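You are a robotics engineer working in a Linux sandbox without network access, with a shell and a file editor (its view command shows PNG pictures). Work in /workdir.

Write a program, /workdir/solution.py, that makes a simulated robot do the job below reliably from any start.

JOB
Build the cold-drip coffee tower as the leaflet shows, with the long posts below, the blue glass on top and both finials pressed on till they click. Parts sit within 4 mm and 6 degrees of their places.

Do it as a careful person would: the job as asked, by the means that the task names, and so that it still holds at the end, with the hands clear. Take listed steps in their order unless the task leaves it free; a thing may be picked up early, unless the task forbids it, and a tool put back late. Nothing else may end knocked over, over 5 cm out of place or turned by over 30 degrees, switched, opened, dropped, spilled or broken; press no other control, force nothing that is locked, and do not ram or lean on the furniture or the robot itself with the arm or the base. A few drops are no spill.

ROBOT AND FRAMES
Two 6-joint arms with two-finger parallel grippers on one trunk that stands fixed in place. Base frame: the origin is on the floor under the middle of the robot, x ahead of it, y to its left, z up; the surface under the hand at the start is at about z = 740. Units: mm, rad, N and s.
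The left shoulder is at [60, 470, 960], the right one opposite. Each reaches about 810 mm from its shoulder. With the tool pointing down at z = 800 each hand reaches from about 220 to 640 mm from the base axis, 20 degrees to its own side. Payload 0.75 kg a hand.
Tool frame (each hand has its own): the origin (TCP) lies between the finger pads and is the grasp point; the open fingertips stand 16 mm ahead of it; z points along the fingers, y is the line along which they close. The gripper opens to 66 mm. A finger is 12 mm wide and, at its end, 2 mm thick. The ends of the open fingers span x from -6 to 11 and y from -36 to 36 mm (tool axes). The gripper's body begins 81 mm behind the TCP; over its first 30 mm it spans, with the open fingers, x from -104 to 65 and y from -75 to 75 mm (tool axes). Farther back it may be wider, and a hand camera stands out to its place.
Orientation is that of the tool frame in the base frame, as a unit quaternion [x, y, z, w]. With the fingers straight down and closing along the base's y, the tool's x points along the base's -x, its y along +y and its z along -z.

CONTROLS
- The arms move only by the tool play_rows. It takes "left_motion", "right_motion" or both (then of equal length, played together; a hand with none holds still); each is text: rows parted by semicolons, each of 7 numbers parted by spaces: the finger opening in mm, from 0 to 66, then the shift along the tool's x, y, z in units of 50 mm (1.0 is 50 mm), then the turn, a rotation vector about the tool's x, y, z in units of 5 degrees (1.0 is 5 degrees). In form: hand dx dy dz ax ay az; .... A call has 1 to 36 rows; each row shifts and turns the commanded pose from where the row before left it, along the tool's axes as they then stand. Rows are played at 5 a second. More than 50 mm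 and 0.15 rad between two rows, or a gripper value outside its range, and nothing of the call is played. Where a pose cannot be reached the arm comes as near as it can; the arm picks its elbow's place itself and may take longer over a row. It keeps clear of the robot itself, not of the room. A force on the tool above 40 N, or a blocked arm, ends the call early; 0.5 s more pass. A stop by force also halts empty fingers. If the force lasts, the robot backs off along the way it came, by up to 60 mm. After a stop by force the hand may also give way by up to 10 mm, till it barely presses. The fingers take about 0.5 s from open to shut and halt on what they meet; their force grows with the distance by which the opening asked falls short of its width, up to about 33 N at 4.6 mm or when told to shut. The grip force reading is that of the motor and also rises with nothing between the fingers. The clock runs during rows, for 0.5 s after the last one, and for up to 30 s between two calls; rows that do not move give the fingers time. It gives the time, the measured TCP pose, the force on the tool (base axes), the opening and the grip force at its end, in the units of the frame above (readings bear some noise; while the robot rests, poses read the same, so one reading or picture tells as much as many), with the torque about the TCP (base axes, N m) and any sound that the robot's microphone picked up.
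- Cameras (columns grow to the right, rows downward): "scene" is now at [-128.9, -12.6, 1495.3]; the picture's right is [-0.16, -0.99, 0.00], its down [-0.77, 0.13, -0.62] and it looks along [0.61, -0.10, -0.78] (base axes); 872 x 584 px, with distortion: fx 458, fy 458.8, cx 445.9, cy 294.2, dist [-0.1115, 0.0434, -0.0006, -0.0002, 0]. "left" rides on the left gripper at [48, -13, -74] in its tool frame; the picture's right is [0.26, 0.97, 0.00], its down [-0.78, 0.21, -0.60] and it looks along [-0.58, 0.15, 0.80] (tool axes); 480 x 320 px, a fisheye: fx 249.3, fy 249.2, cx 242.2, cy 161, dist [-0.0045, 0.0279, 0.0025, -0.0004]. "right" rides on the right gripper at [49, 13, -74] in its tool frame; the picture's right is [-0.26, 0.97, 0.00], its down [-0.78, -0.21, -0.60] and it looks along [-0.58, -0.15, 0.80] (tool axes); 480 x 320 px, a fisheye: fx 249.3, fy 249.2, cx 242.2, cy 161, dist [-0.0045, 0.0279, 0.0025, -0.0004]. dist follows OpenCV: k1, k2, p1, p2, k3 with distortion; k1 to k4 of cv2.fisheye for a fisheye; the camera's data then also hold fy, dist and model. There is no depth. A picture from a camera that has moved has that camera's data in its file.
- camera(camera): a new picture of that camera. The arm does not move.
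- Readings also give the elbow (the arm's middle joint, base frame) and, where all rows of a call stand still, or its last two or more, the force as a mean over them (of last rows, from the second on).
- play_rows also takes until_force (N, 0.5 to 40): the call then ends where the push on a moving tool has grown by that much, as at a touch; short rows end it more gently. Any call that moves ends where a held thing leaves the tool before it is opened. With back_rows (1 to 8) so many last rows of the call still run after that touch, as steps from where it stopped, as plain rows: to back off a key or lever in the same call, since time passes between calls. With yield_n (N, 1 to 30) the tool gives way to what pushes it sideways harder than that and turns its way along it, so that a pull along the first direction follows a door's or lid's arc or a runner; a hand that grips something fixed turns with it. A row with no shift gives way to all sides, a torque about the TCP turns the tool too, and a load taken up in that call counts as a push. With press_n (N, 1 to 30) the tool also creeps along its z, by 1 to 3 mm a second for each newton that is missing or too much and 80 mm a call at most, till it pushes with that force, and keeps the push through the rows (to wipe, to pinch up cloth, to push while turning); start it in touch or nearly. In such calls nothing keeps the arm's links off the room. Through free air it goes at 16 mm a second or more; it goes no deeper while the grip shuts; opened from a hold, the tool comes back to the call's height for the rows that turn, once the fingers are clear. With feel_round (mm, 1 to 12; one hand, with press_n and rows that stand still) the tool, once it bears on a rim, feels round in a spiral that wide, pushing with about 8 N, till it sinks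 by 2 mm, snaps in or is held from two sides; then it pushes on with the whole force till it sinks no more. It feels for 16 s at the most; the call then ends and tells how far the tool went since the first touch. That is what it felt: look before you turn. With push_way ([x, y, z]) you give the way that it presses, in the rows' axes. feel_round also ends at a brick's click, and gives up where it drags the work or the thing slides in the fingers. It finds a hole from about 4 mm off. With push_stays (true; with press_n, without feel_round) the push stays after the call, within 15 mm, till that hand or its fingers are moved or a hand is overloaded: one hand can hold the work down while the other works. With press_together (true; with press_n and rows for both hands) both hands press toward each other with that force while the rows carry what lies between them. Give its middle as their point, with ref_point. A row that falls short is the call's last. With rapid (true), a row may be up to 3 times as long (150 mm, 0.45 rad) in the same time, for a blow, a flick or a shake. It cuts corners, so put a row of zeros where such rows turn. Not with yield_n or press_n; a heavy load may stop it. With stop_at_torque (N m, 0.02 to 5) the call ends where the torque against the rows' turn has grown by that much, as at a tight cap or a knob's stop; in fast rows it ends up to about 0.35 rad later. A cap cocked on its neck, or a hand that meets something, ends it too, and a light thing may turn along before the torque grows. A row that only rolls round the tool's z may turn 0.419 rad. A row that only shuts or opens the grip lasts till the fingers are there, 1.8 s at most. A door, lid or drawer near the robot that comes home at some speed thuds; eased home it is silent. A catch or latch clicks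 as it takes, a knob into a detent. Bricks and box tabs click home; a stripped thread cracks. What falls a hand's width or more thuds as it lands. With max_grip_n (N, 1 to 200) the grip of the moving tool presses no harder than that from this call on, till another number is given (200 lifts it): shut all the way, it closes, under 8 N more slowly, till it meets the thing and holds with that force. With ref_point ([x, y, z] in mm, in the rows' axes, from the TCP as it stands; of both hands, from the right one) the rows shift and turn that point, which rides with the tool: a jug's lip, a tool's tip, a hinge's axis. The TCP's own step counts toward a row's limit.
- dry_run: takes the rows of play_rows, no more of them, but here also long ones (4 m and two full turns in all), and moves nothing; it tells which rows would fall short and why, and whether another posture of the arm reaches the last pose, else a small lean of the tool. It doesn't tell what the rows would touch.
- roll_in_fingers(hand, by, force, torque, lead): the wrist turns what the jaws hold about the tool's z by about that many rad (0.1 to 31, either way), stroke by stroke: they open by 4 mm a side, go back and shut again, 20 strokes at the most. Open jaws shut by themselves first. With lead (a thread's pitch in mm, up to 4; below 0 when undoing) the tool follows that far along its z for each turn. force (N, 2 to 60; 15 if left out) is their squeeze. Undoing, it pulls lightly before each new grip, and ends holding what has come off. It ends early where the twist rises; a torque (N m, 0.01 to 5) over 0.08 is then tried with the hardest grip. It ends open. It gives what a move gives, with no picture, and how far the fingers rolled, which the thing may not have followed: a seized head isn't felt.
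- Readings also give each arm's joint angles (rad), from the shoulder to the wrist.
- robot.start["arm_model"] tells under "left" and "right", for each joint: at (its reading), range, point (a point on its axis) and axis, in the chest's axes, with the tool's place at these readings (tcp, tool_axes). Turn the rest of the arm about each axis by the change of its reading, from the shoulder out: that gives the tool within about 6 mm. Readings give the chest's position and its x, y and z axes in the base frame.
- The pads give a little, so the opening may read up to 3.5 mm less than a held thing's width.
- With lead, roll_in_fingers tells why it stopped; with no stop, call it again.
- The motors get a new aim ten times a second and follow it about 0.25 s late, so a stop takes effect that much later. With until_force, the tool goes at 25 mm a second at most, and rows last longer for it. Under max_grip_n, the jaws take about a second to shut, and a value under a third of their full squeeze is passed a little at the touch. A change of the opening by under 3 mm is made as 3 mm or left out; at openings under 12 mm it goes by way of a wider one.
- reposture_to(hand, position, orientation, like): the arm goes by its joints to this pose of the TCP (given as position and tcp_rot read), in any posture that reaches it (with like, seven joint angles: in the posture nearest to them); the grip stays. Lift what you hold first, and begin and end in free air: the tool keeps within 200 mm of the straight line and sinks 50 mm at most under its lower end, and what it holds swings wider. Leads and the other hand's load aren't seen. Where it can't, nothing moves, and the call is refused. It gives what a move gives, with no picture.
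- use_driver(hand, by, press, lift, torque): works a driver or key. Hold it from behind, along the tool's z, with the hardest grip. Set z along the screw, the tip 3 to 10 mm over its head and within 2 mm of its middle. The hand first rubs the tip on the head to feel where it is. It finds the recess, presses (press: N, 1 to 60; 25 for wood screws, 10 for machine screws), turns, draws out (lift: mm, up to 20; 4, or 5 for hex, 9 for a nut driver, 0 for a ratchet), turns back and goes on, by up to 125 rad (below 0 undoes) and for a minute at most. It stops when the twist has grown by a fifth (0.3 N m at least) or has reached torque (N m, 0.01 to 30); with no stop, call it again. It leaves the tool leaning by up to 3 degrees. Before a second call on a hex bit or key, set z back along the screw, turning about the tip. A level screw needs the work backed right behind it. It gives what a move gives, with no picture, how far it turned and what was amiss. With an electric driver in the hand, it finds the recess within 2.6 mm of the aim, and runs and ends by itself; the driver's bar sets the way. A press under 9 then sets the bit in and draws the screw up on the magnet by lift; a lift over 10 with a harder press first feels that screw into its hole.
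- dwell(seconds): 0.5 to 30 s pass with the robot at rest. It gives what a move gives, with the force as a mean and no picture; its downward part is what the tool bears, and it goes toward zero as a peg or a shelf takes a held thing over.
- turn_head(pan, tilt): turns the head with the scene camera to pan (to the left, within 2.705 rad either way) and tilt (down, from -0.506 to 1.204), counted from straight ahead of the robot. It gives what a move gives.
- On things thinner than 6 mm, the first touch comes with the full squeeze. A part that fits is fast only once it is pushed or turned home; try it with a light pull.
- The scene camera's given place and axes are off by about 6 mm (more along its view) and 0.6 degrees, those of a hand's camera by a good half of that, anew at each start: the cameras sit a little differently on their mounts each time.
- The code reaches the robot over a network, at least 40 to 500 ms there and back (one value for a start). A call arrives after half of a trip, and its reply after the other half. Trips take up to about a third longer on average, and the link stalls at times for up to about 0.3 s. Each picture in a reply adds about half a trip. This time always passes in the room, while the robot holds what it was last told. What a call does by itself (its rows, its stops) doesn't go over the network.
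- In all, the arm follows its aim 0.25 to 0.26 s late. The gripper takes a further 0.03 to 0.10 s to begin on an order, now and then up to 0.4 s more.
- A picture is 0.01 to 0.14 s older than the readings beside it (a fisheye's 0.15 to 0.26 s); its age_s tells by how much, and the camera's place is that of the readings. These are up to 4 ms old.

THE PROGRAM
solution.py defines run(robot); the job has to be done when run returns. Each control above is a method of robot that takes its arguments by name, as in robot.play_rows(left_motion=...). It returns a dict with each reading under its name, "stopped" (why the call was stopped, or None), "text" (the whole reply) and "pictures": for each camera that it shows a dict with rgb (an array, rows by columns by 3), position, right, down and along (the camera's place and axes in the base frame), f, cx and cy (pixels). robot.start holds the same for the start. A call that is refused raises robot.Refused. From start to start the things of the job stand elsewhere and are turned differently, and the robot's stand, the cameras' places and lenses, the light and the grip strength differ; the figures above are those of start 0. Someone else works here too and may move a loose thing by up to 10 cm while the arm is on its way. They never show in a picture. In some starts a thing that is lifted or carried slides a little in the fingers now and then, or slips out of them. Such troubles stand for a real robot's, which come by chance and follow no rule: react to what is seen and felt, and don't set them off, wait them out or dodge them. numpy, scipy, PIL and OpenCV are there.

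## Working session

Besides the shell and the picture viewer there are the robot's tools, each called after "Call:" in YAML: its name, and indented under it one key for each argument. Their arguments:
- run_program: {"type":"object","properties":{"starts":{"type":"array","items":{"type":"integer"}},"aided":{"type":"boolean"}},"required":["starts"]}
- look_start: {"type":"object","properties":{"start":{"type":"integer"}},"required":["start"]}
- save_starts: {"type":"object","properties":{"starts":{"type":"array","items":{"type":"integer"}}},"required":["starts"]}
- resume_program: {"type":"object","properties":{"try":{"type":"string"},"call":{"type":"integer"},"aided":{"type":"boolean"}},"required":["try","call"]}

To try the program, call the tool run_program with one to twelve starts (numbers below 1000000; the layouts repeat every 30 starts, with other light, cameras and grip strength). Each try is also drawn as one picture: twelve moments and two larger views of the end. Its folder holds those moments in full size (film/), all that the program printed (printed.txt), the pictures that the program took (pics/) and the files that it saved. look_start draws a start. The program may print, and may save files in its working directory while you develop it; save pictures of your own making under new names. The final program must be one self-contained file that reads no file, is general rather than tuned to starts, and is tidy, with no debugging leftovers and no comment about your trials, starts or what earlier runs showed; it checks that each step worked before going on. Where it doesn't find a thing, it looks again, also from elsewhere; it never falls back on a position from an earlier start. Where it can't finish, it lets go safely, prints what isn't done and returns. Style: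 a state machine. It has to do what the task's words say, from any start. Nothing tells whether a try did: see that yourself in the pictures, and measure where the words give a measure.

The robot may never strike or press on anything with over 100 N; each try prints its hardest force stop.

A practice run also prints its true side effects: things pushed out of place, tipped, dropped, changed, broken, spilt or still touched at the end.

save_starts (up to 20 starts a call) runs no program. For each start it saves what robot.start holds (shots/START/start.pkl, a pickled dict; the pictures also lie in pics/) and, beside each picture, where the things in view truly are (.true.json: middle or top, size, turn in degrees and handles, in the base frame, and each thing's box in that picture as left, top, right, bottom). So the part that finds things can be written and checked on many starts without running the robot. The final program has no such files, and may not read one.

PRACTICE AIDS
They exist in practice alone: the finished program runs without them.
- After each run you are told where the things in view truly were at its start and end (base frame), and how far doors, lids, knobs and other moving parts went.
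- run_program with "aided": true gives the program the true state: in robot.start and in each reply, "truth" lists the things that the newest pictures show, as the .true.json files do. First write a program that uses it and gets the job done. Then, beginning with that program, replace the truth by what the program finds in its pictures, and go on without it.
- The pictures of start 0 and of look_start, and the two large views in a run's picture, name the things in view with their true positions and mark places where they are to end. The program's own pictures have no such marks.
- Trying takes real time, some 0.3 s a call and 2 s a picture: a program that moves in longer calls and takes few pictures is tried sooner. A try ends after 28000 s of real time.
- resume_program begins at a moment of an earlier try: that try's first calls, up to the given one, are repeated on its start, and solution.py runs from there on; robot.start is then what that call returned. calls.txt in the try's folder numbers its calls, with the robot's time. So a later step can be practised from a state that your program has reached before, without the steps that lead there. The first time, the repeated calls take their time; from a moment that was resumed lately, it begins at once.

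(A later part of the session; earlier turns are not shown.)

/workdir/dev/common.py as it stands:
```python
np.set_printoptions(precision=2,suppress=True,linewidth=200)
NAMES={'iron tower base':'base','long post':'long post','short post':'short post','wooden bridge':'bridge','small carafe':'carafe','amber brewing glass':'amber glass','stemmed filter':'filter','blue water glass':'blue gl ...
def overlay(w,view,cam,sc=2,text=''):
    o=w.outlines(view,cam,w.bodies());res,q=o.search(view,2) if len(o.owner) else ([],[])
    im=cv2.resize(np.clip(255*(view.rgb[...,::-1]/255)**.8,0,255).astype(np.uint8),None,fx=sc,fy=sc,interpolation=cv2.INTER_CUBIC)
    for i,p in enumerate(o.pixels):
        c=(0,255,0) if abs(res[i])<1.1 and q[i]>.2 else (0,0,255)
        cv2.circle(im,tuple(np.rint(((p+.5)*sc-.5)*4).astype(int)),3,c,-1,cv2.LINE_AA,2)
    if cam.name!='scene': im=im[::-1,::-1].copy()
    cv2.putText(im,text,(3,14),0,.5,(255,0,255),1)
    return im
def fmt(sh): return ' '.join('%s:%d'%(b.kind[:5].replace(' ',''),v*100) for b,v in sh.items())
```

```bash
cd /workdir; ls runs | tail -3; sed -n '/^APPROACH/,$p' runs/015_start19/out.txt | cut -c1-200
```

```text
013_start19
014_start19
015_start19
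APPROACH [0] call 19 t 44 real 81 carafe right pitch 30 w 60 side 0 stop None at [ 524.3 -207.8  740. ]
   20 52s mv R to [ 485. -190.  820.] err [-0.1 -0.2 -0.7] dq [ 0 -1  7 -8 -8 10] F [0 0 1] w 65.9 g 0
   21 look R caraf 92 | err [-6.6 -7.7  0. ] tilt 0 | mean 92 of 5 
   22 54s mv R to [ 506. -199.  801.] err [-1.5  0.8 -1.2] dq [ 4  2  2 -4  1  5] F [-4 -3  2] w 65.9 g 0
   23 look R caraf 96 | err [-6.5 -7.6  0. ] tilt 0 | mean 96 of 4 
   24 56s mv R to [ 524. -207.  784.] err [1.5 1.2 0.7] dq [  1   4 -10   0   6  -1] F [-5 -3  3] w 65.9 g 0
   25 58s mv R to [ 524. -207.  784.] err [0.8 0.7 0.8] dq [ 1  1 -4 -4  3  3] F [ 6  5 -4] w 65.9 g 0
GRASP [0] call 25 t 58 real 100 
   27 60s mv R to [ 525. -207.  811.] err [-0.1  0.8  2.1] dq [ 0 -4 -2  7  2 -1] F [ 4  4 -4] w 59.2 g 32
   28 look R caraf 99 | err [-5.8 -6.6  0. ] tilt 0 | mean 95 of 4 
CARRY [0] call 28 t 60 real 107 
   29 66s mv L to [445.  75. 798.] err [-1.8 -2.6  1.5] dq [ 4 -1  0 -9 -7 19] F [-4  3  4] w 65.9 g 0
   30 70s mv R to [517.   8. 835.] err [-1.5 -2.  -2.6] dq [ -1  -7  22  -1 -14   3] F [0 1 1] w 59.2 g 33
ALIGN [0] call 30 t 70 real 124 
   31 look R caraf 98 off [-1.7 -2.2 26.3] (2.8) sig [0.9 0.7 0.7] lean 0.3 inhand [ 2.4  0.1 -0. ] | err [-5.1 -7.8 -0.2] tilt 1 | mean 86 of 8 bridg:50
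   32 look L caraf 95 off [-1.3 -2.  26.4] (2.4) sig [0.6 0.5 0.5] lean 0.4 inhand [ 2.6  0.2 -0.1] | err [-5.1 -7.   0.9] tilt 1 | mean 91 of 10 
   33 74s mv R to [517.   8. 824.] err [-1.6 -1.5  0. ] dq [ 0 -9 16 -1 -5  3] F [-6 -6  0] w 59.2 g 33
   34 look R caraf 98 off [-1.4 -2.1 17.4] (2.5) sig [0.5 0.4 0.4] lean 0.3 inhand [ 2.6  0.1 -0.1] | err [-4.8 -7.8 -0.1] tilt 0 | mean 83 of 7 finge:51
   35 look L caraf 92 off [-1.3 -2.  17.4] (2.4) sig [0.4 0.4 0.4] lean 0.2 inhand [ 2.5  0.1 -0.1] | err [-4.8 -7.7 -0.1] tilt 0 | mean 88 of 10 
   36 77s mv R to [517.   8. 817.] err [0.6 0.  1. ] dq [ 0  0 -4 -4  3  0] F [-7 -7  2] w 59.2 g 33
   37 look R caraf 96 off [ 0.5 -0.5 10.7] (0.7) sig [0.4 0.3 0.4] lean 0.2 inhand [ 2.5  0.1 -0. ] | err [-5.1 -7.1 -0.8] tilt 1 | mean 88 of 7 
   38 look L caraf 93 off [ 0.6 -0.4 10.9] (0.7) sig [0.4 0.3 0.3] lean 0.2 inhand [ 2.5  0.1 -0.1] | err [-5.1 -8.  -0.6] tilt 1 | mean 89 of 10 finge:59
INSERT [0] call 38 t 77 real 149 
   39 80s mv R to [518.   8. 806.] err [-0.5  0.1  1.1] dq [ 1 -6  9 -2 -7 10] F [-6 -7  3] w 59.2 g 33
   40 look R caraf 88 off [-0.5 -0.5 -0.1] (0.7) sig [0.8 0.6 0.6] lean 0.3 inhand [ 2.5  0.1 -0.1] | err [-4.9 -7.4  0.4] tilt 1 | mean 87 of 7 
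   41 look L caraf 92 off [-0.2 -0.2 -0.1] (0.3) sig [0.6 0.5 0.5] lean 0.3 inhand [2.5 0.1 0.1] | err [-4.8 -7.1  0.4] tilt 1 | mean 88 of 10 finge:59
   42 83s mv R to [517.   8. 805.] err [-0.2  0.4  1.9] dq [ 0 -3  1  3  1 -2] F [-6 -7  2] w 59.2 g 33
   43 look R caraf 88 off [-0.2  0.1 -0.4] (0.2) sig [0.8 0.7 0.6] lean 0.1 inhand [2.5 0.2 0.1] | err [-4.9 -7.7  0.1] tilt 0 | mean 84 of 7 
   44 look L caraf 96 off [-0.2  0.1 -0.3] (0.2) sig [0.6 0.5 0.5] lean 0.2 inhand [2.6 0.2 0.1] | err [-4.9 -7.6  0.2] tilt 0 | mean 88 of 10 finge:59
RELEASE [0] call 44 t 83 real 166 
   46 88s mv R to [484. -19. 840.] err [ 2.7 -0.9  2.2] dq [-5 -2 -3  4 -1 -3] F [ 7  7 -3] w 65.9 g 0
INSPECT [0] call 46 t 88 real 172 
   47 look L caraf 97 | err [-4.9 -7.6  0.3] tilt 0 | mean 93 of 11 
   48 look R caraf 86 | err [-5.2 -7.5  0.1] tilt 0 | mean 93 of 8 
   seated carafe [-0.1  0.  -0.4] lean 0.4
TAKE_STOCK [1] call 48 t 88 real 175 
   49 look S caraf 93 | err [-5.2 -7.4  0.1] tilt 0 | mean 93 of 14 
LOOK_AHEAD [1] call 49 t 88 real 177 
CHOOSE [1] call 49 t 88 real 179 
APPROACH [1] call 49 t 88 real 180 long post left pitch 40 w 19 side 1 stop None at [526.3 268.8 749.7]
   50 98s mv L to [515. 233. 886.] err [-0.9 -2.8  2.9] dq [ 6 -3 -4 -2  4  5] F [-9  8  1] w 35.9 g 0
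   51 look L long  78 | err [-2.6 -7.   0.2] tilt 0 | mean 94 of 8 
   52 101s mv L to [521. 251. 863.] err [ 0.6  0.5 -0.3] dq [-1 -2  5 -2 -7  2] F [ 7 -7 -2] w 35.9 g 0
   53 look L long  74 | err [-2.6 -7.   0.2] tilt 0 | mean 94 of 8 
   54 103s mv L to [526. 267. 844.] err [ 0.9 -0.6  1.2] dq [ 1  0 -3 -3  0  1] F [ 1 -2  2] w 35.9 g 0
   55 105s mv L to [526. 267. 844.] err [-1.9  0.2 -3.2] dq [1 7 0 2 5 1] F [-6  4  2] w 35.9 g 0
GRASP [1] call 55 t 105 real 198 
   57 108s mv L to [525. 267. 883.] err [-0.7  0.8  1.1] dq [-1 -3  2  0  4  0] F [ 1  0 -4] w 18.5 g 33
   58 look L long  58 off [-58.  269.9  26.7] (276.0) sig [0.6 1.8 0.6] lean 0.7 inhand [2.9 0.1 0.5] | err [-3.2 -9.  -5.3] tilt 1 | mean 90 of 6 long:58
CARRY [1] call 58 t 108 real 206 
   59 112s mv R to [ 511. -102.  859.] err [-0.3  1.8  0.1] dq [  1   2  -1  20   0 -23] F [ 7  3 -3] w 65.9 g 0
   60 118s mv L to [583.  -3. 896.] err [0.6 0.9 3.5] dq [-2 -3 -5  3  9  0] F [-10   9   0] w 18.5 g 33
ALIGN [1] call 60 t 118 real 222 
   61 look L long  60 off [-2.7  1.3 42. ] (3.0) sig [1.5 1.2 0.5] lean 0.7 inhand [3.3 0.1 0.3] | err [-6.3 -6.  -6. ] tilt 0 | mean 83 of 5 
   62 look R long  71 off [-0.3 -1.2 41.5] (1.2) sig [0.4 0.4 0.4] lean 0.4 inhand [2.4 0.3 1.4] | err [-5.9 -7.6 -6.5] tilt 0 | mean 88 of 10 
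   63 121s mv L to [583.  -1. 885.] err [0.8 0.1 2.1] dq [-1 -4  3  3 -5  0] F [ 1 -1  2] w 18.5 g 33
   64 look L long  62 off [-0.5 -0.1 29.4] (0.5) sig [0.4 0.4 0.4] lean 0.3 inhand [2.5 0.3 1.4] | err [-5.1 -7.7 -6.6] tilt 0 | mean 84 of 5 
   65 look R long  73 off [-0.6 -0.1 29.2] (0.6) sig [0.3 0.4 0.3] lean 0.3 inhand [2.5 0.3 1.4] | err [-5.2 -7.6 -5.8] tilt 0 | mean 87 of 10 board:57
   66 124s mv L to [582.  -2. 879.] err [1.7 0.1 1.8] dq [-1  2 -8 -2  2  1] F [-7  6  1] w 18.5 g 33
   67 look L long  63 off [ 0.9  0.4 22. ] (0.9) sig [0.3 0.4 0.4] lean 0.2 inhand [2.5 0.3 1.3] | err [-5.  -7.5 -6. ] tilt 0 | mean 85 of 5 
   68 look R long  78 off [ 0.9  0.3 21.9] (0.9) sig [0.3 0.4 0.3] lean 0.3 inhand [2.6 0.3 1.3] | err [-5.  -7.5 -6.1] tilt 0 | mean 87 of 10 board:53
   69 128s mv L to [582.  -2. 878.] err [ 0.9  0.8 -1.8] dq [ -1   8 -12  -3  12   0] F [-8  8  0] w 18.5 g 33
   70 look L long  60 off [-0.6  2.2 18.5] (2.3) sig [0.3 0.4 0.4] lean 0.4 inhand [2.6 0.2 1.3] | err [-5.  -7.1 -6.5] tilt 0 | mean 83 of 5 
   71 look R long  77 off [-0.4  1.9 18.6] (2.0) sig [0.3 0.3 0.3] lean 0.4 inhand [2.6 0.3 1.3] | err [-5.8 -7.3 -6.4] tilt 0 | mean 90 of 9 
   72 131s mv L to [582.  -2. 879.] err [ 1.2  0.1 -1.2] dq [-1  6 -7 -1  1  2] F [10 -9 -2] w 18.5 g 33
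   73 look L long  62 off [-0.1  0.2 19.3] (0.3) sig [0.3 0.4 0.4] lean 0.0 inhand [2.6 0.2 1.3] | err [-5.7 -7.5 -6.7] tilt 0 | mean 84 of 5 
   74 look R long  78 off [-0.1  0.2 19.2] (0.3) sig [0.3 0.3 0.3] lean 0.1 inhand [2.6 0.2 1.3] | err [-5.7 -7.5 -6.8] tilt 0 | mean 92 of 9 
INSERT [1] call 74 t 131 real 256 
   75 134s mv L to [582.  -2. 867.] err [-0.9  0.2  0.6] dq [-1 -5  8 10 -3 -8] F [-2  2  3] w 18.5 g 32
   76 look L long  58 off [-3.8  1.6  9.7] (4.2) sig [1.4 1.2 0.4] lean 0.9 inhand [2.8 0.2 0.8] | err [-6.5 -6.8 -6.3] tilt 0 | mean 85 of 5 long:58
   77 look R long  75 off [-2.1  0.3  9.5] (2.1) sig [0.4 0.4 0.3] lean 0.1 inhand [2.5 0.3 1.2] | err [-5.8 -7.3 -6.5] tilt 0 | mean 91 of 9 
   78 137s mv L to [582.  -2. 857.] err [-0.1 -1.1  0.6] dq [ 0  0 -1  7 -4 -7] F [ 3 -3  2] w 18.5 g 33
   79 look L long  59 off [-1.2  1.1 -1. ] (1.6) sig [1.4 1.1 0.5] lean 0.5 inhand [2.8 0.2 0.9] | err [-5.8 -7.3 -7. ] tilt 1 | mean 89 of 5 long:59
   80 look R long  74 off [ 0.4 -0.3 -1.3] (0.5) sig [0.4 0.4 0.3] lean 0.8 inhand [2.7 0.2 1.1] | err [-5.3 -7.7 -6.3] tilt 1 | mean 90 of 9 
RELEASE [1] call 80 t 137 real 274 
   82 142s mv L to [556.  22. 899.] err [-0.7  0.8 -2.6] dq [ 1  2  3 -7  1  8] F [10 -9 -1] w 36.3 g 0
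INSPECT [1] call 82 t 142 real 281 
   83 look L long  86 | err [-6.3 -7.8  0.8] tilt 0 | mean 95 of 7 
   84 look R long  80 | err [-5.9 -8.   0.7] tilt 0 | mean 91 of 10 
   seated long post [-0.1 -0.2 -0.3] lean 0.2
TAKE_STOCK [2] call 84 t 142 real 285 
   85 look S long  86 | err [-5.9 -8.   0.7] tilt 0 | mean 96 of 16 
LOOK_AHEAD [2] call 85 t 142 real 288 
CHOOSE [2] call 85 t 142 real 291 
APPROACH [2] call 85 t 142 real 291 long post left pitch 20 w 19 side -1 stop None at [529.9 318.8 749.7]
   86 152s mv L to [513. 326. 896.] err [-2.3 -0.2 -1.7] dq [ -2  -4  14  16 -13 -13] F [ 5 -1 -2] w 36.3 g 0
   87 look L long  8 | err [  5.5 -13.4  -0.8] tilt 10 | mean 83 of 8 long:8
## trouble: the long post is not where it was
RECOVER [2] call 87 t 152 real 302 
END real 302 /workdir/runs/015_start19 True
```

```bash
cd /workdir && ls && wc -l src/* dev/* && cat build.sh && cat src/10_math.py src/20_shapes.py
```

```text
build.sh
dev
mk.sh
mont.py
ov.py
pics
runs
shots
solution.py
src
start0
tab.py
       99 src/10_math.py
      123 src/20_shapes.py
       64 src/25_parts.py
       26 src/28_palette.py
      173 src/30_view.py
      234 src/40_bodies.py
      234 src/45_world.py
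      321 src/50_plan.py
      138 src/55_drive.py
      406 src/60_job.py
   990510 dev/ba.pkl
       94 dev/ba.py
      489 dev/cal.pkl
        5 dev/cal.py
       33 dev/cal2.py
       12 dev/common.py
       36 dev/diag.py
       38 dev/e1.py
       27 dev/e2.py
       29 dev/e3.py
       18 dev/e4.py
       18 dev/e5.py
        5 dev/ed.py
       55 dev/fake.py
    10670 dev/fing.pkl
       26 dev/fing.py
       48 dev/fing2.py
       32 dev/head0.py
       73 dev/head1.py
       26 dev/kin.py
       29 dev/lib.py
       47 dev/pal.py
     1180 dev/pal0.npy
       33 dev/rect.py
       13 dev/rp.py
       34 dev/sv.py
       13 dev/t1.py
       22 dev/t2.py
       14 dev/t3.py
       28 dev/t4.py
       11 dev/t5.py
       94 dev/tail.py
  1005580 total
#!/bin/bash
# ./build.sh [extra python lines]  -> development build;  ./build.sh final -> final build
cd /workdir
if [ "$1" = final ]; then cat src/*.py > solution.py; else cat src/*.py dev/common.py dev/tail.py > solution.py; echo -e "$1" >> solution.py; fi
python3 -m py_compile solution.py && wc -l solution.py; rm -rf __pycache__
from collections import namedtuple
from itertools import islice, product

import cv2
import numpy as np
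from scipy.linalg import block_diag
from scipy.spatial import ConvexHull, cKDTree
from scipy.spatial.transform import Rotation

# ---------------------------------------------------------------- frames

UP = np.array([0.0, 0.0, 1.0])
TABLE = 740.0


def unit(v):
    return v / np.maximum(np.linalg.norm(v, axis=-1, keepdims=True), 1e-12)


def length(v):
    return float(np.linalg.norm(v))


def wrap(angle):
    return (angle + np.pi) % (2 * np.pi) - np.pi


def turn(vector):
    """Rotation matrix of a rotation vector."""
    return cv2.Rodrigues(np.asarray(vector, float))[0]


def turn_vector(matrix):
    return Rotation.from_matrix(matrix).as_rotvec()


def about_y(angle):
    c, s = np.cos(angle), np.sin(angle)
    return np.array([[c, 0, s], [0, 1, 0], [-s, 0, c]])


def about_z(angle):
    c, s = np.cos(angle), np.sin(angle)
    return np.array([[c, -s, 0], [s, c, 0], [0, 0, 1]])


def cross_matrix(v):
    return np.array([[0, -v[2], v[1]], [v[2], 0, -v[0]], [-v[1], v[0], 0]])


def lever(origin, axes=np.eye(3)):
    """Maps a small shift and turn, given along these axes about this origin, to one about the outer origin."""
    return np.block([[axes, cross_matrix(origin) @ axes], [np.zeros((3, 3)), axes]])


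def heading(yaw, pitch):
    """Tool axes with the fingers raised by pitch from straight down, towards the bearing yaw."""
    return about_z(yaw) @ about_y(np.pi - pitch)


class Pose:
    """A rigid placement: position p and rotation matrix R."""

    def __init__(self, p=(0, 0, 0), R=None):
        self.p = np.array(p, float)
        self.R = np.eye(3) if R is None else np.array(R, float)

    def __mul__(self, other):
        return Pose(self.R @ other.p + self.p, self.R @ other.R)

    def inverse(self):
        return Pose(-self.R.T @ self.p, self.R.T)

    def out(self, points):
        """Points given in this frame, in the outer frame."""
        return np.asarray(points, float) @ self.R.T + self.p

    def into(self, points):
        """Points given in the outer frame, in this frame."""
        return (np.asarray(points, float) - self.p) @ self.R

    def shifted(self, shift):
        return Pose(self.p + shift, self.R)

    def nudged(self, twist):
        """Shifted by twist[:3] and turned about its own origin by twist[3:], in the outer axes."""
        return Pose(self.p + twist[:3], turn(twist[3:]) @ self.R)

    def twist_to(self, other):
        return np.r_[other.p - self.p, turn_vector(other.R @ self.R.T)]

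    @property
    def yaw(self):
        return float(np.arctan2(self.R[1, 0], self.R[0, 0]))

    @property
    def lean(self):
        return float(np.arccos(np.clip(self.R[2, 2], -1, 1)))


# ---------------------------------------------------------------- shapes

TOP, IRON, BRASS, WALNUT, BEECH, AMBER, BLUE, CLEAR, BLACK, STEEL, OTHER, UNSEEN = range(12)


class Shape:
    """A part as turned profiles and convex blocks, with the lines that can show as its outline.

    A profile is (x, y, [(radius, height, stuff of the band up to the next point), ...]);
    a block is (corner points, stuff); vague is how many millimetres its edges may seem off in a picture.
    """

    def __init__(self, profiles=(), blocks=(), spacing=2.0, vague=0.15):
        self.bands = np.array([(x, y, a[0], a[1], b[0], b[1] + 0.01 * (a[1] == b[1]), a[2])
                               for x, y, points in profiles
                               for a, b in zip(points, points[1:])]).reshape(-1, 7)
        self.blocks = []
        points, tangents, skin = [], [], []
        for x, y, r0, z0, r1, z1, _ in self.bands:
            for t in np.linspace(0, 1, 2 + int(np.hypot(r1 - r0, z1 - z0) / 6)):
                r = r0 + t * (r1 - r0)
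                a = np.linspace(0, 2 * np.pi, 1 + int(r), endpoint=False)
                skin.append(np.c_[x + r * np.cos(a), y + r * np.sin(a), z0 + t * (z1 - z0) + 0 * a])
        for x, y, profile in profiles:
            for r, z, _ in profile:
                if r > 0:
                    a = np.linspace(0, 2 * np.pi, max(24, int(2 * np.pi * r / spacing)), endpoint=False)
                    points.append(np.c_[x + r * np.cos(a), y + r * np.sin(a), z + 0 * a])
                    tangents.append(np.c_[-np.sin(a), np.cos(a), 0 * a] * (a[1] * r))
        for corners, stuff in blocks:
            hull = ConvexHull(np.array(corners, float))
            self.blocks.append((np.unique(hull.equations.round(6), axis=0), stuff))
            for a, b, c in hull.points[hull.simplices]:
                count = 1 + int(max(length(b - a), length(c - a), length(c - b)) / 6)
                u, v = np.array(np.triu_indices(count + 1))[:, :, None] / count
                skin.append(a + u * (b - a) + (1 - v) * (c - a))
            for i, j in zip(*np.nonzero(hull.neighbors > np.arange(len(hull.simplices))[:, None])):
                if hull.equations[i, :3] @ hull.equations[hull.neighbors[i, j], :3] < 0.9995:
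                    a, b = hull.points[np.delete(hull.simplices[i], j)]
                    count = max(1, int(length(b - a) / spacing))
                    points.append(a + (b - a) * (np.arange(count)[:, None] + 0.5) / count)
                    tangents.append(np.tile((b - a) / count, (count, 1)))
        self.points, self.tangents = np.vstack(points), np.vstack(tangents)
        skin = np.vstack(skin)
        self.skin = skin[np.unique(np.rint(skin / 5), axis=0, return_index=True)[1]]
        self.stuffs = sorted({int(kind) for kind in self.bands[:, 6]} | {kind for _, kind in self.blocks})
        self.low, self.high = self.points.min(0), self.points.max(0)
        self.middle = (self.low + self.high) / 2
        self.reach = float(np.linalg.norm(self.points - self.middle, axis=1).max()) + 1
        self.spacing, self.vague = spacing, vague

    def cast(self, origin, rays):
        """Distance to the first hit of each unit ray, and the stuff there."""
        depth, stuff = np.full(len(rays), np.inf), np.full(len(rays), OTHER)
        to_middle = self.middle - origin
        near = np.flatnonzero(to_middle @ to_middle - np.maximum(rays @ to_middle, 0) ** 2 < self.reach ** 2)
        if not len(near):
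            return depth, stuff
        d = rays[near]
        hits, stuffs = [], []
        with np.errstate(all="ignore"):
            if len(self.bands):
                x, y, r0, z0, r1, z1, kind = self.bands.T
                slope = (r1 - r0) / (z1 - z0)
                ox, oy, radius = origin[0] - x, origin[1] - y, r0 + slope * (origin[2] - z0)
                a = (d[:, :2] ** 2).sum(1)[:, None] - (d[:, 2:] * slope) ** 2
                b = d[:, :1] * ox + d[:, 1:2] * oy - d[:, 2:] * slope * radius
                root = np.sqrt(b * b - a * (ox * ox + oy * oy - radius * radius))
                for t in ((-b - root) / a, (-b + root) / a):
                    z = origin[2] + t * d[:, 2:]
                    hits.append(np.where((t > 0) & ((z - z0) * (z - z1) <= 0), t, np.inf))
                    stuffs.append(kind)
            for planes, kind in self.blocks:
                rate = d @ planes[:, :3].T
                t = -(planes[:, :3] @ origin + planes[:, 3]) / rate
                enter = np.where(rate < 0, t, -np.inf).max(1)
                leave = np.where(rate >= 0, t, np.inf).min(1)
                hits.append(np.where((enter < leave) & (enter > 0), enter, np.inf)[:, None])
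                stuffs.append([kind])
        hits = np.hstack(hits)
        depth[near] = hits.min(1)
        stuff[near] = np.where(np.isfinite(depth[near]), np.concatenate(stuffs)[hits.argmin(1)], OTHER)
        return depth, stuff

    def outline(self, eye):
        """Points where, seen from the eye, the part ends or one stuff meets another.

        Gives the points, their tangents (as long as the piece of line that each stands for),
        the outward directions across the line of sight, and the stuff inside.
        """
        points, tangents = [self.points], [self.tangents]
        for x, y, r0, z0, r1, z1, _ in self.bands:
            slope, away = (r1 - r0) / (z1 - z0), np.hypot(eye[0] - x, eye[1] - y)
            cosine = (r0 + slope * (eye[2] - z0)) / max(away, 1e-6)
            if abs(cosine) < 1 and abs(z1 - z0) > 1:
                count = max(1, int(np.hypot(r1 - r0, z1 - z0) / self.spacing))
                for side in (-1, 1):
                    a = np.arctan2(eye[1] - y, eye[0] - x) + side * np.arccos(cosine)
                    line = np.array([(r1 - r0) * np.cos(a), (r1 - r0) * np.sin(a), z1 - z0]) / count
                    start = np.array([x + r0 * np.cos(a), y + r0 * np.sin(a), z0])
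                    points.append(start + line * (np.arange(count)[:, None] + 0.5))
                    tangents.append(np.tile(line, (count, 1)))
        points, tangents = np.vstack(points), np.vstack(tangents)
        sight = points - eye
        far = np.linalg.norm(sight, axis=1)
        across = unit(np.cross(tangents, sight))
        depth, stuff = self.cast(eye, unit(np.vstack([sight - 0.04 * across, sight + 0.04 * across])))
        depth, stuff = depth.reshape(2, -1), stuff.reshape(2, -1)
        flip = depth[1] < depth[0]
        inside = np.where(flip, stuff[1], stuff[0])
        keep = ((stuff[0] != stuff[1]) & (stuff != UNSEEN).all(0)
                & (np.abs(depth.min(0) - far) < 2.5) & (depth.max(0) > far - 0.5))
        across[flip] *= -1
        return points[keep], tangents[keep], across[keep], inside[keep]


def slab(half_x, half_y, z0, z1, corner=0.0, x=0.0):
    """Corner points of a plate with rounded corners."""
    arc = np.linspace(0, np.pi / 2, 6 if corner else 1)
    return [(x + sx * (half_x - corner + corner * np.cos(a)), sy * (half_y - corner + corner * np.sin(a)), z)
            for sx in (-1, 1) for sy in (-1, 1) for a in arc for z in (z0, z1)]
```

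```bash
cd /workdir && cat src/25_parts.py src/30_view.py
```

```text
SPAN = 68.0          # from the tower's axis to a post's
PLATE = 20.5         # top of the base plate
PIN = 17.2           # length of a pin of the base
BRIDGE = 12.0        # thickness of a bridge
TENON = 23.2         # length of a post's tenon
FOOT = 20.6          # length of a glass's foot, which hangs through the bridge
RACK = 9.7           # top of the peg board
PEGS = (-75.0, -25.0, 25.0, 75.0)


def post(height):
    shoulder = height - TENON
    return 0, 0, [(0, 0, BRASS), (9.6, 0, BRASS), (9.6, 21.8, BRASS), (9.55, 21.8, WALNUT), (9.55, shoulder, WALNUT),
                  (4.9, shoulder, BEECH), (4.9, height - 1.4, BEECH), (3.5, height, BEECH), (0, height, BEECH)]


def glass(radius, height, stuff):
    return 0, 0, [(0, 0, BRASS), (19.3, 0, BRASS), (20.8, 1.5, BRASS), (20.8, 3, stuff), (20.8, FOOT, stuff),
                  (radius, FOOT, stuff), (radius, height, stuff), (radius - 3, height, stuff),
                  (radius - 3, FOOT + 3, stuff), (0, FOOT + 3, stuff)]


def pin(x, z, height, stuff):
    return x, 0, [(4.75, z, stuff), (4.75, z + height - 1, stuff), (3.75, z + height, stuff), (0, z + height, stuff)]


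def finger(side):
    tip = [(x, y, 15.2) for x in (-1.45, 8.3) for y in (0.1, 1.8)]
    waist = [(-16.2, 4.25, -25), (16.4, 3.8, -25), (-16.2, 10.95, -25), (16.4, 19.5, -25)]
    root = [(-26, y, -39) for y in (7, 18)] + [(x, y, -80) for x in (-30, 22) for y in (8.5, 29)]
    knuckle = [(17.6 + 10.8 * np.cos(a), y, -50.3 + 10.8 * np.sin(a)) for a in np.arange(8) * np.pi / 4
               for y in (6.5, 27)]
    blocks = [(tip + waist, BLACK), (waist + root, UNSEEN), (knuckle, UNSEEN)]
    return Shape(blocks=[(np.array(corners) * (1, side, 1), stuff) for corners, stuff in blocks], spacing=1.5)


SHAPES = {
    "base": Shape([pin(-SPAN, PLATE, PIN, BRASS), pin(SPAN, PLATE, PIN, BRASS),
                   (0, 0, [(r, PLATE + z, BRASS) for r, z in (
                       (34.55, 0), (34.55, 5.7), (33.55, 6.7), (32.85, 6.7), (31.85, 5.7), (31.85, 0))])],
                  [(slab(94.9, 54.95, 3.2, PLATE - 1.6, 15.3) + slab(93.3, 53.35, 3.2, PLATE, 13.7)[1::2], IRON)],
                  spacing=2.5),
    "board": Shape([pin(x, RACK, 14, BEECH) for x in PEGS], [(slab(99.8, 29.7, 0, RACK), BEECH)], spacing=4),
    "long post": Shape([post(135)]),
    "short post": Shape([post(95)]),
    "bridge": Shape([(0, 0, [(r, z, WALNUT) for r, z in (
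                        (23.8, 0), (35.55, 0), (35.55, BRIDGE), (23.8, BRIDGE), (23.8, 0))])],
                    [(slab(25.9, 13.9, 0, BRIDGE, x=x), WALNUT) for x in (-56.9, 56.9)], spacing=2.5),
    "carafe": Shape([(0, 0, [(r, z, CLEAR) for r, z in (
                        (0, 0), (27.5, 0), (29.2, 1.7), (29.2, 46), (29.8, 48.3), (21.9, 65.1), (22.85, 76), (0, 76))])],
                    spacing=2.5, vague=1.0),
    "amber glass": Shape([glass(27.5, 58, AMBER)], vague=0.5),
    "blue glass": Shape([glass(28.95, 80, BLUE)], vague=0.5),
    "filter": Shape([(0, 0, [(0, 0, STEEL), (17.6, 0, STEEL), (17.6, 3.2, STEEL), (2.9, 3.2, STEEL), (2.9, 53.9, BLACK),
                             (6.7, 53.9, BLACK), (6.7, 67, BLACK), (5.7, 68, BLACK), (0, 68, BLACK)])], spacing=1.5),
    "finial": Shape([(0, 0, [(r, z, BRASS) for r, z in (
                        (0, 0), (9.65, 0), (9.65, 12), (10.55, 17.9), (10.55, 21.7), (8.65, 24), (0, 24))])],
                    spacing=1.5),
    "lid": Shape([(0, 0, [(0, 0, WALNUT), (26, 0, WALNUT), (26, 7.9, WALNUT), (29.7, 7.9, WALNUT), (29.7, 11.5, WALNUT),
                          (6.5, 11.5, BRASS), (6.5, 22.9, BRASS), (8.6, 22.9, BRASS), (8.6, 29.5, BRASS),
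                          (7.1, 30, BRASS), (0, 30, BRASS)])]),
}
FINGERS = {side: finger(side) for side in (-1, 1)}

# ---------------------------------------------------------------- pictures

def colour_features(rgb):
    """Brightness and two hue ratios, as logarithms, of colours given relative to the table's white."""
    r, g, b = np.moveaxis(np.log(np.maximum(rgb, 0) + 0.04), -1, 0)
    return np.stack([(r + g + b) / 3, r - g, g - b], -1)


def stuff_odds(rgb):
    """For each colour the probability of each stuff."""
    features = colour_features(rgb).astype(np.float32)
    odds = np.zeros(features.shape[:-1] + (OTHER + 1,), np.float32)
    for stuff, share, mean, triangle in PALETTE:
        root = np.zeros((3, 3), np.float32)
        root[np.tril_indices(3)] = triangle
        z = (features - np.float32(mean)) @ np.linalg.inv(root).T
        odds[..., stuff] += share / np.linalg.det(root) * (1 + (z * z).sum(-1) / 8) ** -5.5
    odds[..., OTHER] += 1.5
    return odds / odds.sum(-1, keepdims=True)


class View:
    """One picture with its lens and the pose that the robot gave for it."""

    def __init__(self, picture):
        self.rgb = np.asarray(picture["rgb"], np.float32)
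        self.size = np.array(self.rgb.shape[1::-1])
        self.focal = np.array([picture["f"], picture.get("fy", picture["f"])])
        self.centre = np.array([picture["cx"], picture["cy"]])
        self.dist = np.r_[picture.get("dist", []), np.zeros(5)]
        self.fisheye = picture.get("model") == "fisheye"
        u, _, v = np.linalg.svd(np.array([picture["right"], picture["down"], picture["along"]], float).T)
        self.given = Pose(picture["position"], u @ v)
        self.pose = self.given
        self.white = None
        self.odds = None

    def pixels(self, points):
        """Where points of the base frame show; far outside the picture if they lie behind the lens."""
        x, y, z = np.moveaxis(self.pose.into(points), -1, 0)
        k = self.dist
        if self.fisheye:
            radius = np.maximum(np.hypot(x, y), 1e-9)
            angle = np.minimum(np.arctan2(radius, z), 1.5)
            a2 = angle * angle
            scale = angle * (1 + a2 * (k[0] + a2 * (k[1] + a2 * (k[2] + a2 * k[3])))) / radius
            x, y = x * scale, y * scale
        else:
            z = np.maximum(z, 1e-3)
            x, y = np.clip(x / z, -3, 3), np.clip(y / z, -3, 3)
            r2 = x * x + y * y
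            scale = 1 + r2 * (k[0] + r2 * (k[1] + r2 * k[4]))
            x, y = (x * scale + 2 * k[2] * x * y + k[3] * (r2 + 2 * x * x),
                    y * scale + k[2] * (r2 + 2 * y * y) + 2 * k[3] * x * y)
        return np.stack([x, y], -1) * self.focal + self.centre

    def shows(self, pixels, margin=3):
        return ((pixels >= margin) & (pixels <= self.size - 1 - margin)).all(-1)

    def sample(self, image, pixels):
        flat = pixels.reshape(-1, 2).astype(np.float32)
        padded = np.resize(flat, (len(flat) // 512 + 1, 512, 2))
        values = cv2.remap(image, padded, None, cv2.INTER_LINEAR, borderMode=cv2.BORDER_REPLICATE)
        return values.reshape(-1, *image.shape[2:])[:len(flat)].reshape(pixels.shape[:-1] + image.shape[2:])

    def balance(self, table, fallback):
        """Takes the colour at these points of the table as white, and works out what stuff each pixel may show."""
        colours = self.sample(self.rgb, self.pixels(table)) if len(table) else np.zeros((0, 3))
        bright = colours.min(1)
        self.white = fallback
        if len(colours) > 100 and np.percentile(bright, 80) > 110:
            level = np.percentile(bright, 80)
            self.white = np.median(colours[(bright > 0.88 * level) & (bright < 1.08 * level)], 0)
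        self.odds = stuff_odds(self.rgb / self.white)

    def chance(self, pixels, stuff):
        """Probability of the given stuff at the given pixels."""
        x, y = np.moveaxis(np.clip(np.rint(pixels), 0, self.size - 1).astype(int), -1, 0)
        return self.odds[y, x, stuff]


DECK_FRONT, DECK_TOP = 170.0, 833.0      # the robot's own deck, which carries the arms


def cast_all(bodies, eye, rays):
    """First hit of each ray among (shape, pose) pairs: depth, stuff and the body's number."""
    depth, stuff, owner = np.full(len(rays), np.inf), np.full(len(rays), OTHER), np.full(len(rays), -1)
    for number, (shape, pose) in enumerate(bodies):
        d, s = shape.cast(pose.into(eye), rays @ pose.R)
        nearer = d < depth
        depth[nearer], stuff[nearer], owner[nearer] = d[nearer], s[nearer], number
    return depth, stuff, owner


def screened(eye, points, balls):
    """Which points the robot's deck or one of the balls hides from the eye."""
    sight = points - eye
    far = np.linalg.norm(sight, axis=1)[:, None]
    along = sight / far @ (balls[:, :3] - eye).T
    miss = ((balls[:, :3] - eye) ** 2).sum(1) - along ** 2
    hidden = ((miss < balls[:, 3] ** 2) & (along > 0) & (along < far)).any(1)
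    if eye[0] < DECK_FRONT:
        hidden |= eye[2] + sight[:, 2] * (DECK_FRONT + 4 - eye[0]) / np.maximum(sight[:, 0], 1e-6) < DECK_TOP
    return hidden


class Outlines:
    """The outline points that the wanted bodies should show in a view, about one in every few pixels."""

    def __init__(self, view, bodies, wanted, balls, step=3.0):
        eye, found = view.pose.p, []
        for number in wanted:
            shape, pose = bodies[number]
            middle = pose.out(shape.middle)
            spread = view.focal[0] * shape.reach / max(length(middle - eye) - shape.reach, 1)
            if not view.shows(view.pixels(middle), -2 * spread):
                continue
            points, tangents, across, inside = shape.outline(pose.into(eye))
            world, tangents = pose.out(points), tangents @ pose.R.T
            pixels = view.pixels(world)
            pieces = np.linalg.norm(view.pixels(world + tangents) - pixels, axis=1)
            marks = np.floor(np.cumsum(np.minimum(pieces, step)) / np.clip(pieces.sum() / 60, step / 2, step))
            keep = (np.diff(marks, prepend=0) > 0) & view.shows(pixels, 4) & ~screened(eye, world, balls)
            found.append((np.full(keep.sum(), number), world[keep], tangents[keep], (across @ pose.R.T)[keep],
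                          inside[keep]))
        empty = (np.zeros(0, int), *np.zeros((3, 0, 3)), np.zeros(0, int))
        owner, world, tangents, across, inside = (np.concatenate(c) for c in zip(empty, *found))
        sight = world - eye
        far = np.linalg.norm(sight, axis=1)
        pixel = (far / view.focal[0])[:, None] * across
        rays = np.vstack([sight + k * pixel for k in (-1.2, -0.2, 0.2, 1.5, 3.5)])
        depth, stuff, hit = (a.reshape(5, -1) for a in cast_all(bodies, eye, unit(rays)))
        keep = ((hit[1] == owner) & (stuff[0] == inside) & (stuff[1] == inside) & (stuff[2] != inside)
                & (stuff[3] != inside) & (stuff[2] == stuff[3]) & (depth[2] > far - 4)
                & ~((stuff[4] == UNSEEN) | ((stuff[4] == BLACK) & (depth[4] < far - 4))))
        self.owner, self.world, self.inside = owner[keep], world[keep], inside[keep]
        self.trust = np.where(world[:, 2] < TABLE + 4, 0.15, np.where(depth[2] - far < 4, 0.5, 1.0))[keep]
        self.slack = np.minimum(np.array([shape.vague for shape, _ in bodies])[self.owner] * view.focal[0] / far[keep], 3)
        self.pixels = view.pixels(self.world)
        along = unit(view.pixels(self.world + 0.1 * unit(tangents[keep])) - self.pixels)
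        normal = along[:, ::-1] * (1, -1)
        outward = view.pixels(self.world + 0.1 * across[keep]) - self.pixels
        self.normal = normal * np.sign((normal * outward).sum(1))[:, None]
        rates = (view.pixels(self.world[:, None] + 0.05 * np.eye(3)) - self.pixels[:, None]).transpose(0, 2, 1) / 0.05
        self.rates = np.concatenate([rates, np.cross(self.world[:, None], rates)], 2)

    def match(self, view, chosen, shifts, blur):
        """For each set of pixel shifts of the chosen points, how much more their stuff shows inside than outside."""
        steps = (1.5 + blur * (np.arange(len(chosen)) * 0.618 % 1))[:, None] * self.normal[chosen]
        pixels, stuff = self.pixels[chosen] + shifts, self.inside[chosen]
        return (view.chance(pixels - steps, stuff) - view.chance(pixels + steps, stuff)).mean(-1)

    def search(self, view, reach):
        """Looks along each point's normal for its edge: the offset in pixels and a quality from 0 to 1."""
        reach = (reach + self.slack)[:, None]
        steps = np.arange(-2 * int(reach.max(initial=0) + 4), 2 * int(reach.max(initial=0) + 4) + 1) / 2
        line = self.pixels[:, None] + steps[:, None] * self.normal[:, None]
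        side = self.normal[:, None, ::-1] * (1, -1)
        colour = sum(view.sample(view.rgb, line + k * side) for k in (-1, 0, 1)) / (3 * view.white)
        own = view.chance(line, self.inside[:, None])
        slope = np.linalg.norm(colour[:, 9:-5] - colour[:, 5:-9], axis=2)
        deeper = view.chance(line[:, 2:-12] - 1.5 * self.slack[:, None, None] * self.normal[:, None], self.inside[:, None])
        inner = np.maximum(deeper, own[:, 4:-10])
        outer = np.minimum(own[:, 10:-4], own[:, 12:-2])
        peak = (slope >= np.roll(slope, 1, 1)) & (slope > np.roll(slope, -1, 1))
        offsets = steps[7:-7]
        quality = peak * np.tanh(slope / 0.1) ** 2 * np.sqrt(inner) * (1 - 0.85 * outer) * (np.abs(offsets) <= reach)
        best = (quality * np.exp(-0.5 * (offsets / reach) ** 2)).argmax(1)
        rows = np.arange(len(best))
        left, top, right = (slope[rows, np.clip(best + k, 0, len(offsets) - 1)] for k in (-2, 0, 2))
        fine = np.clip(0.5 * (left - right) / np.minimum(left - 2 * top + right, -1e-6), -0.5, 0.5)
        return offsets[best] + fine, quality[rows, best]
```

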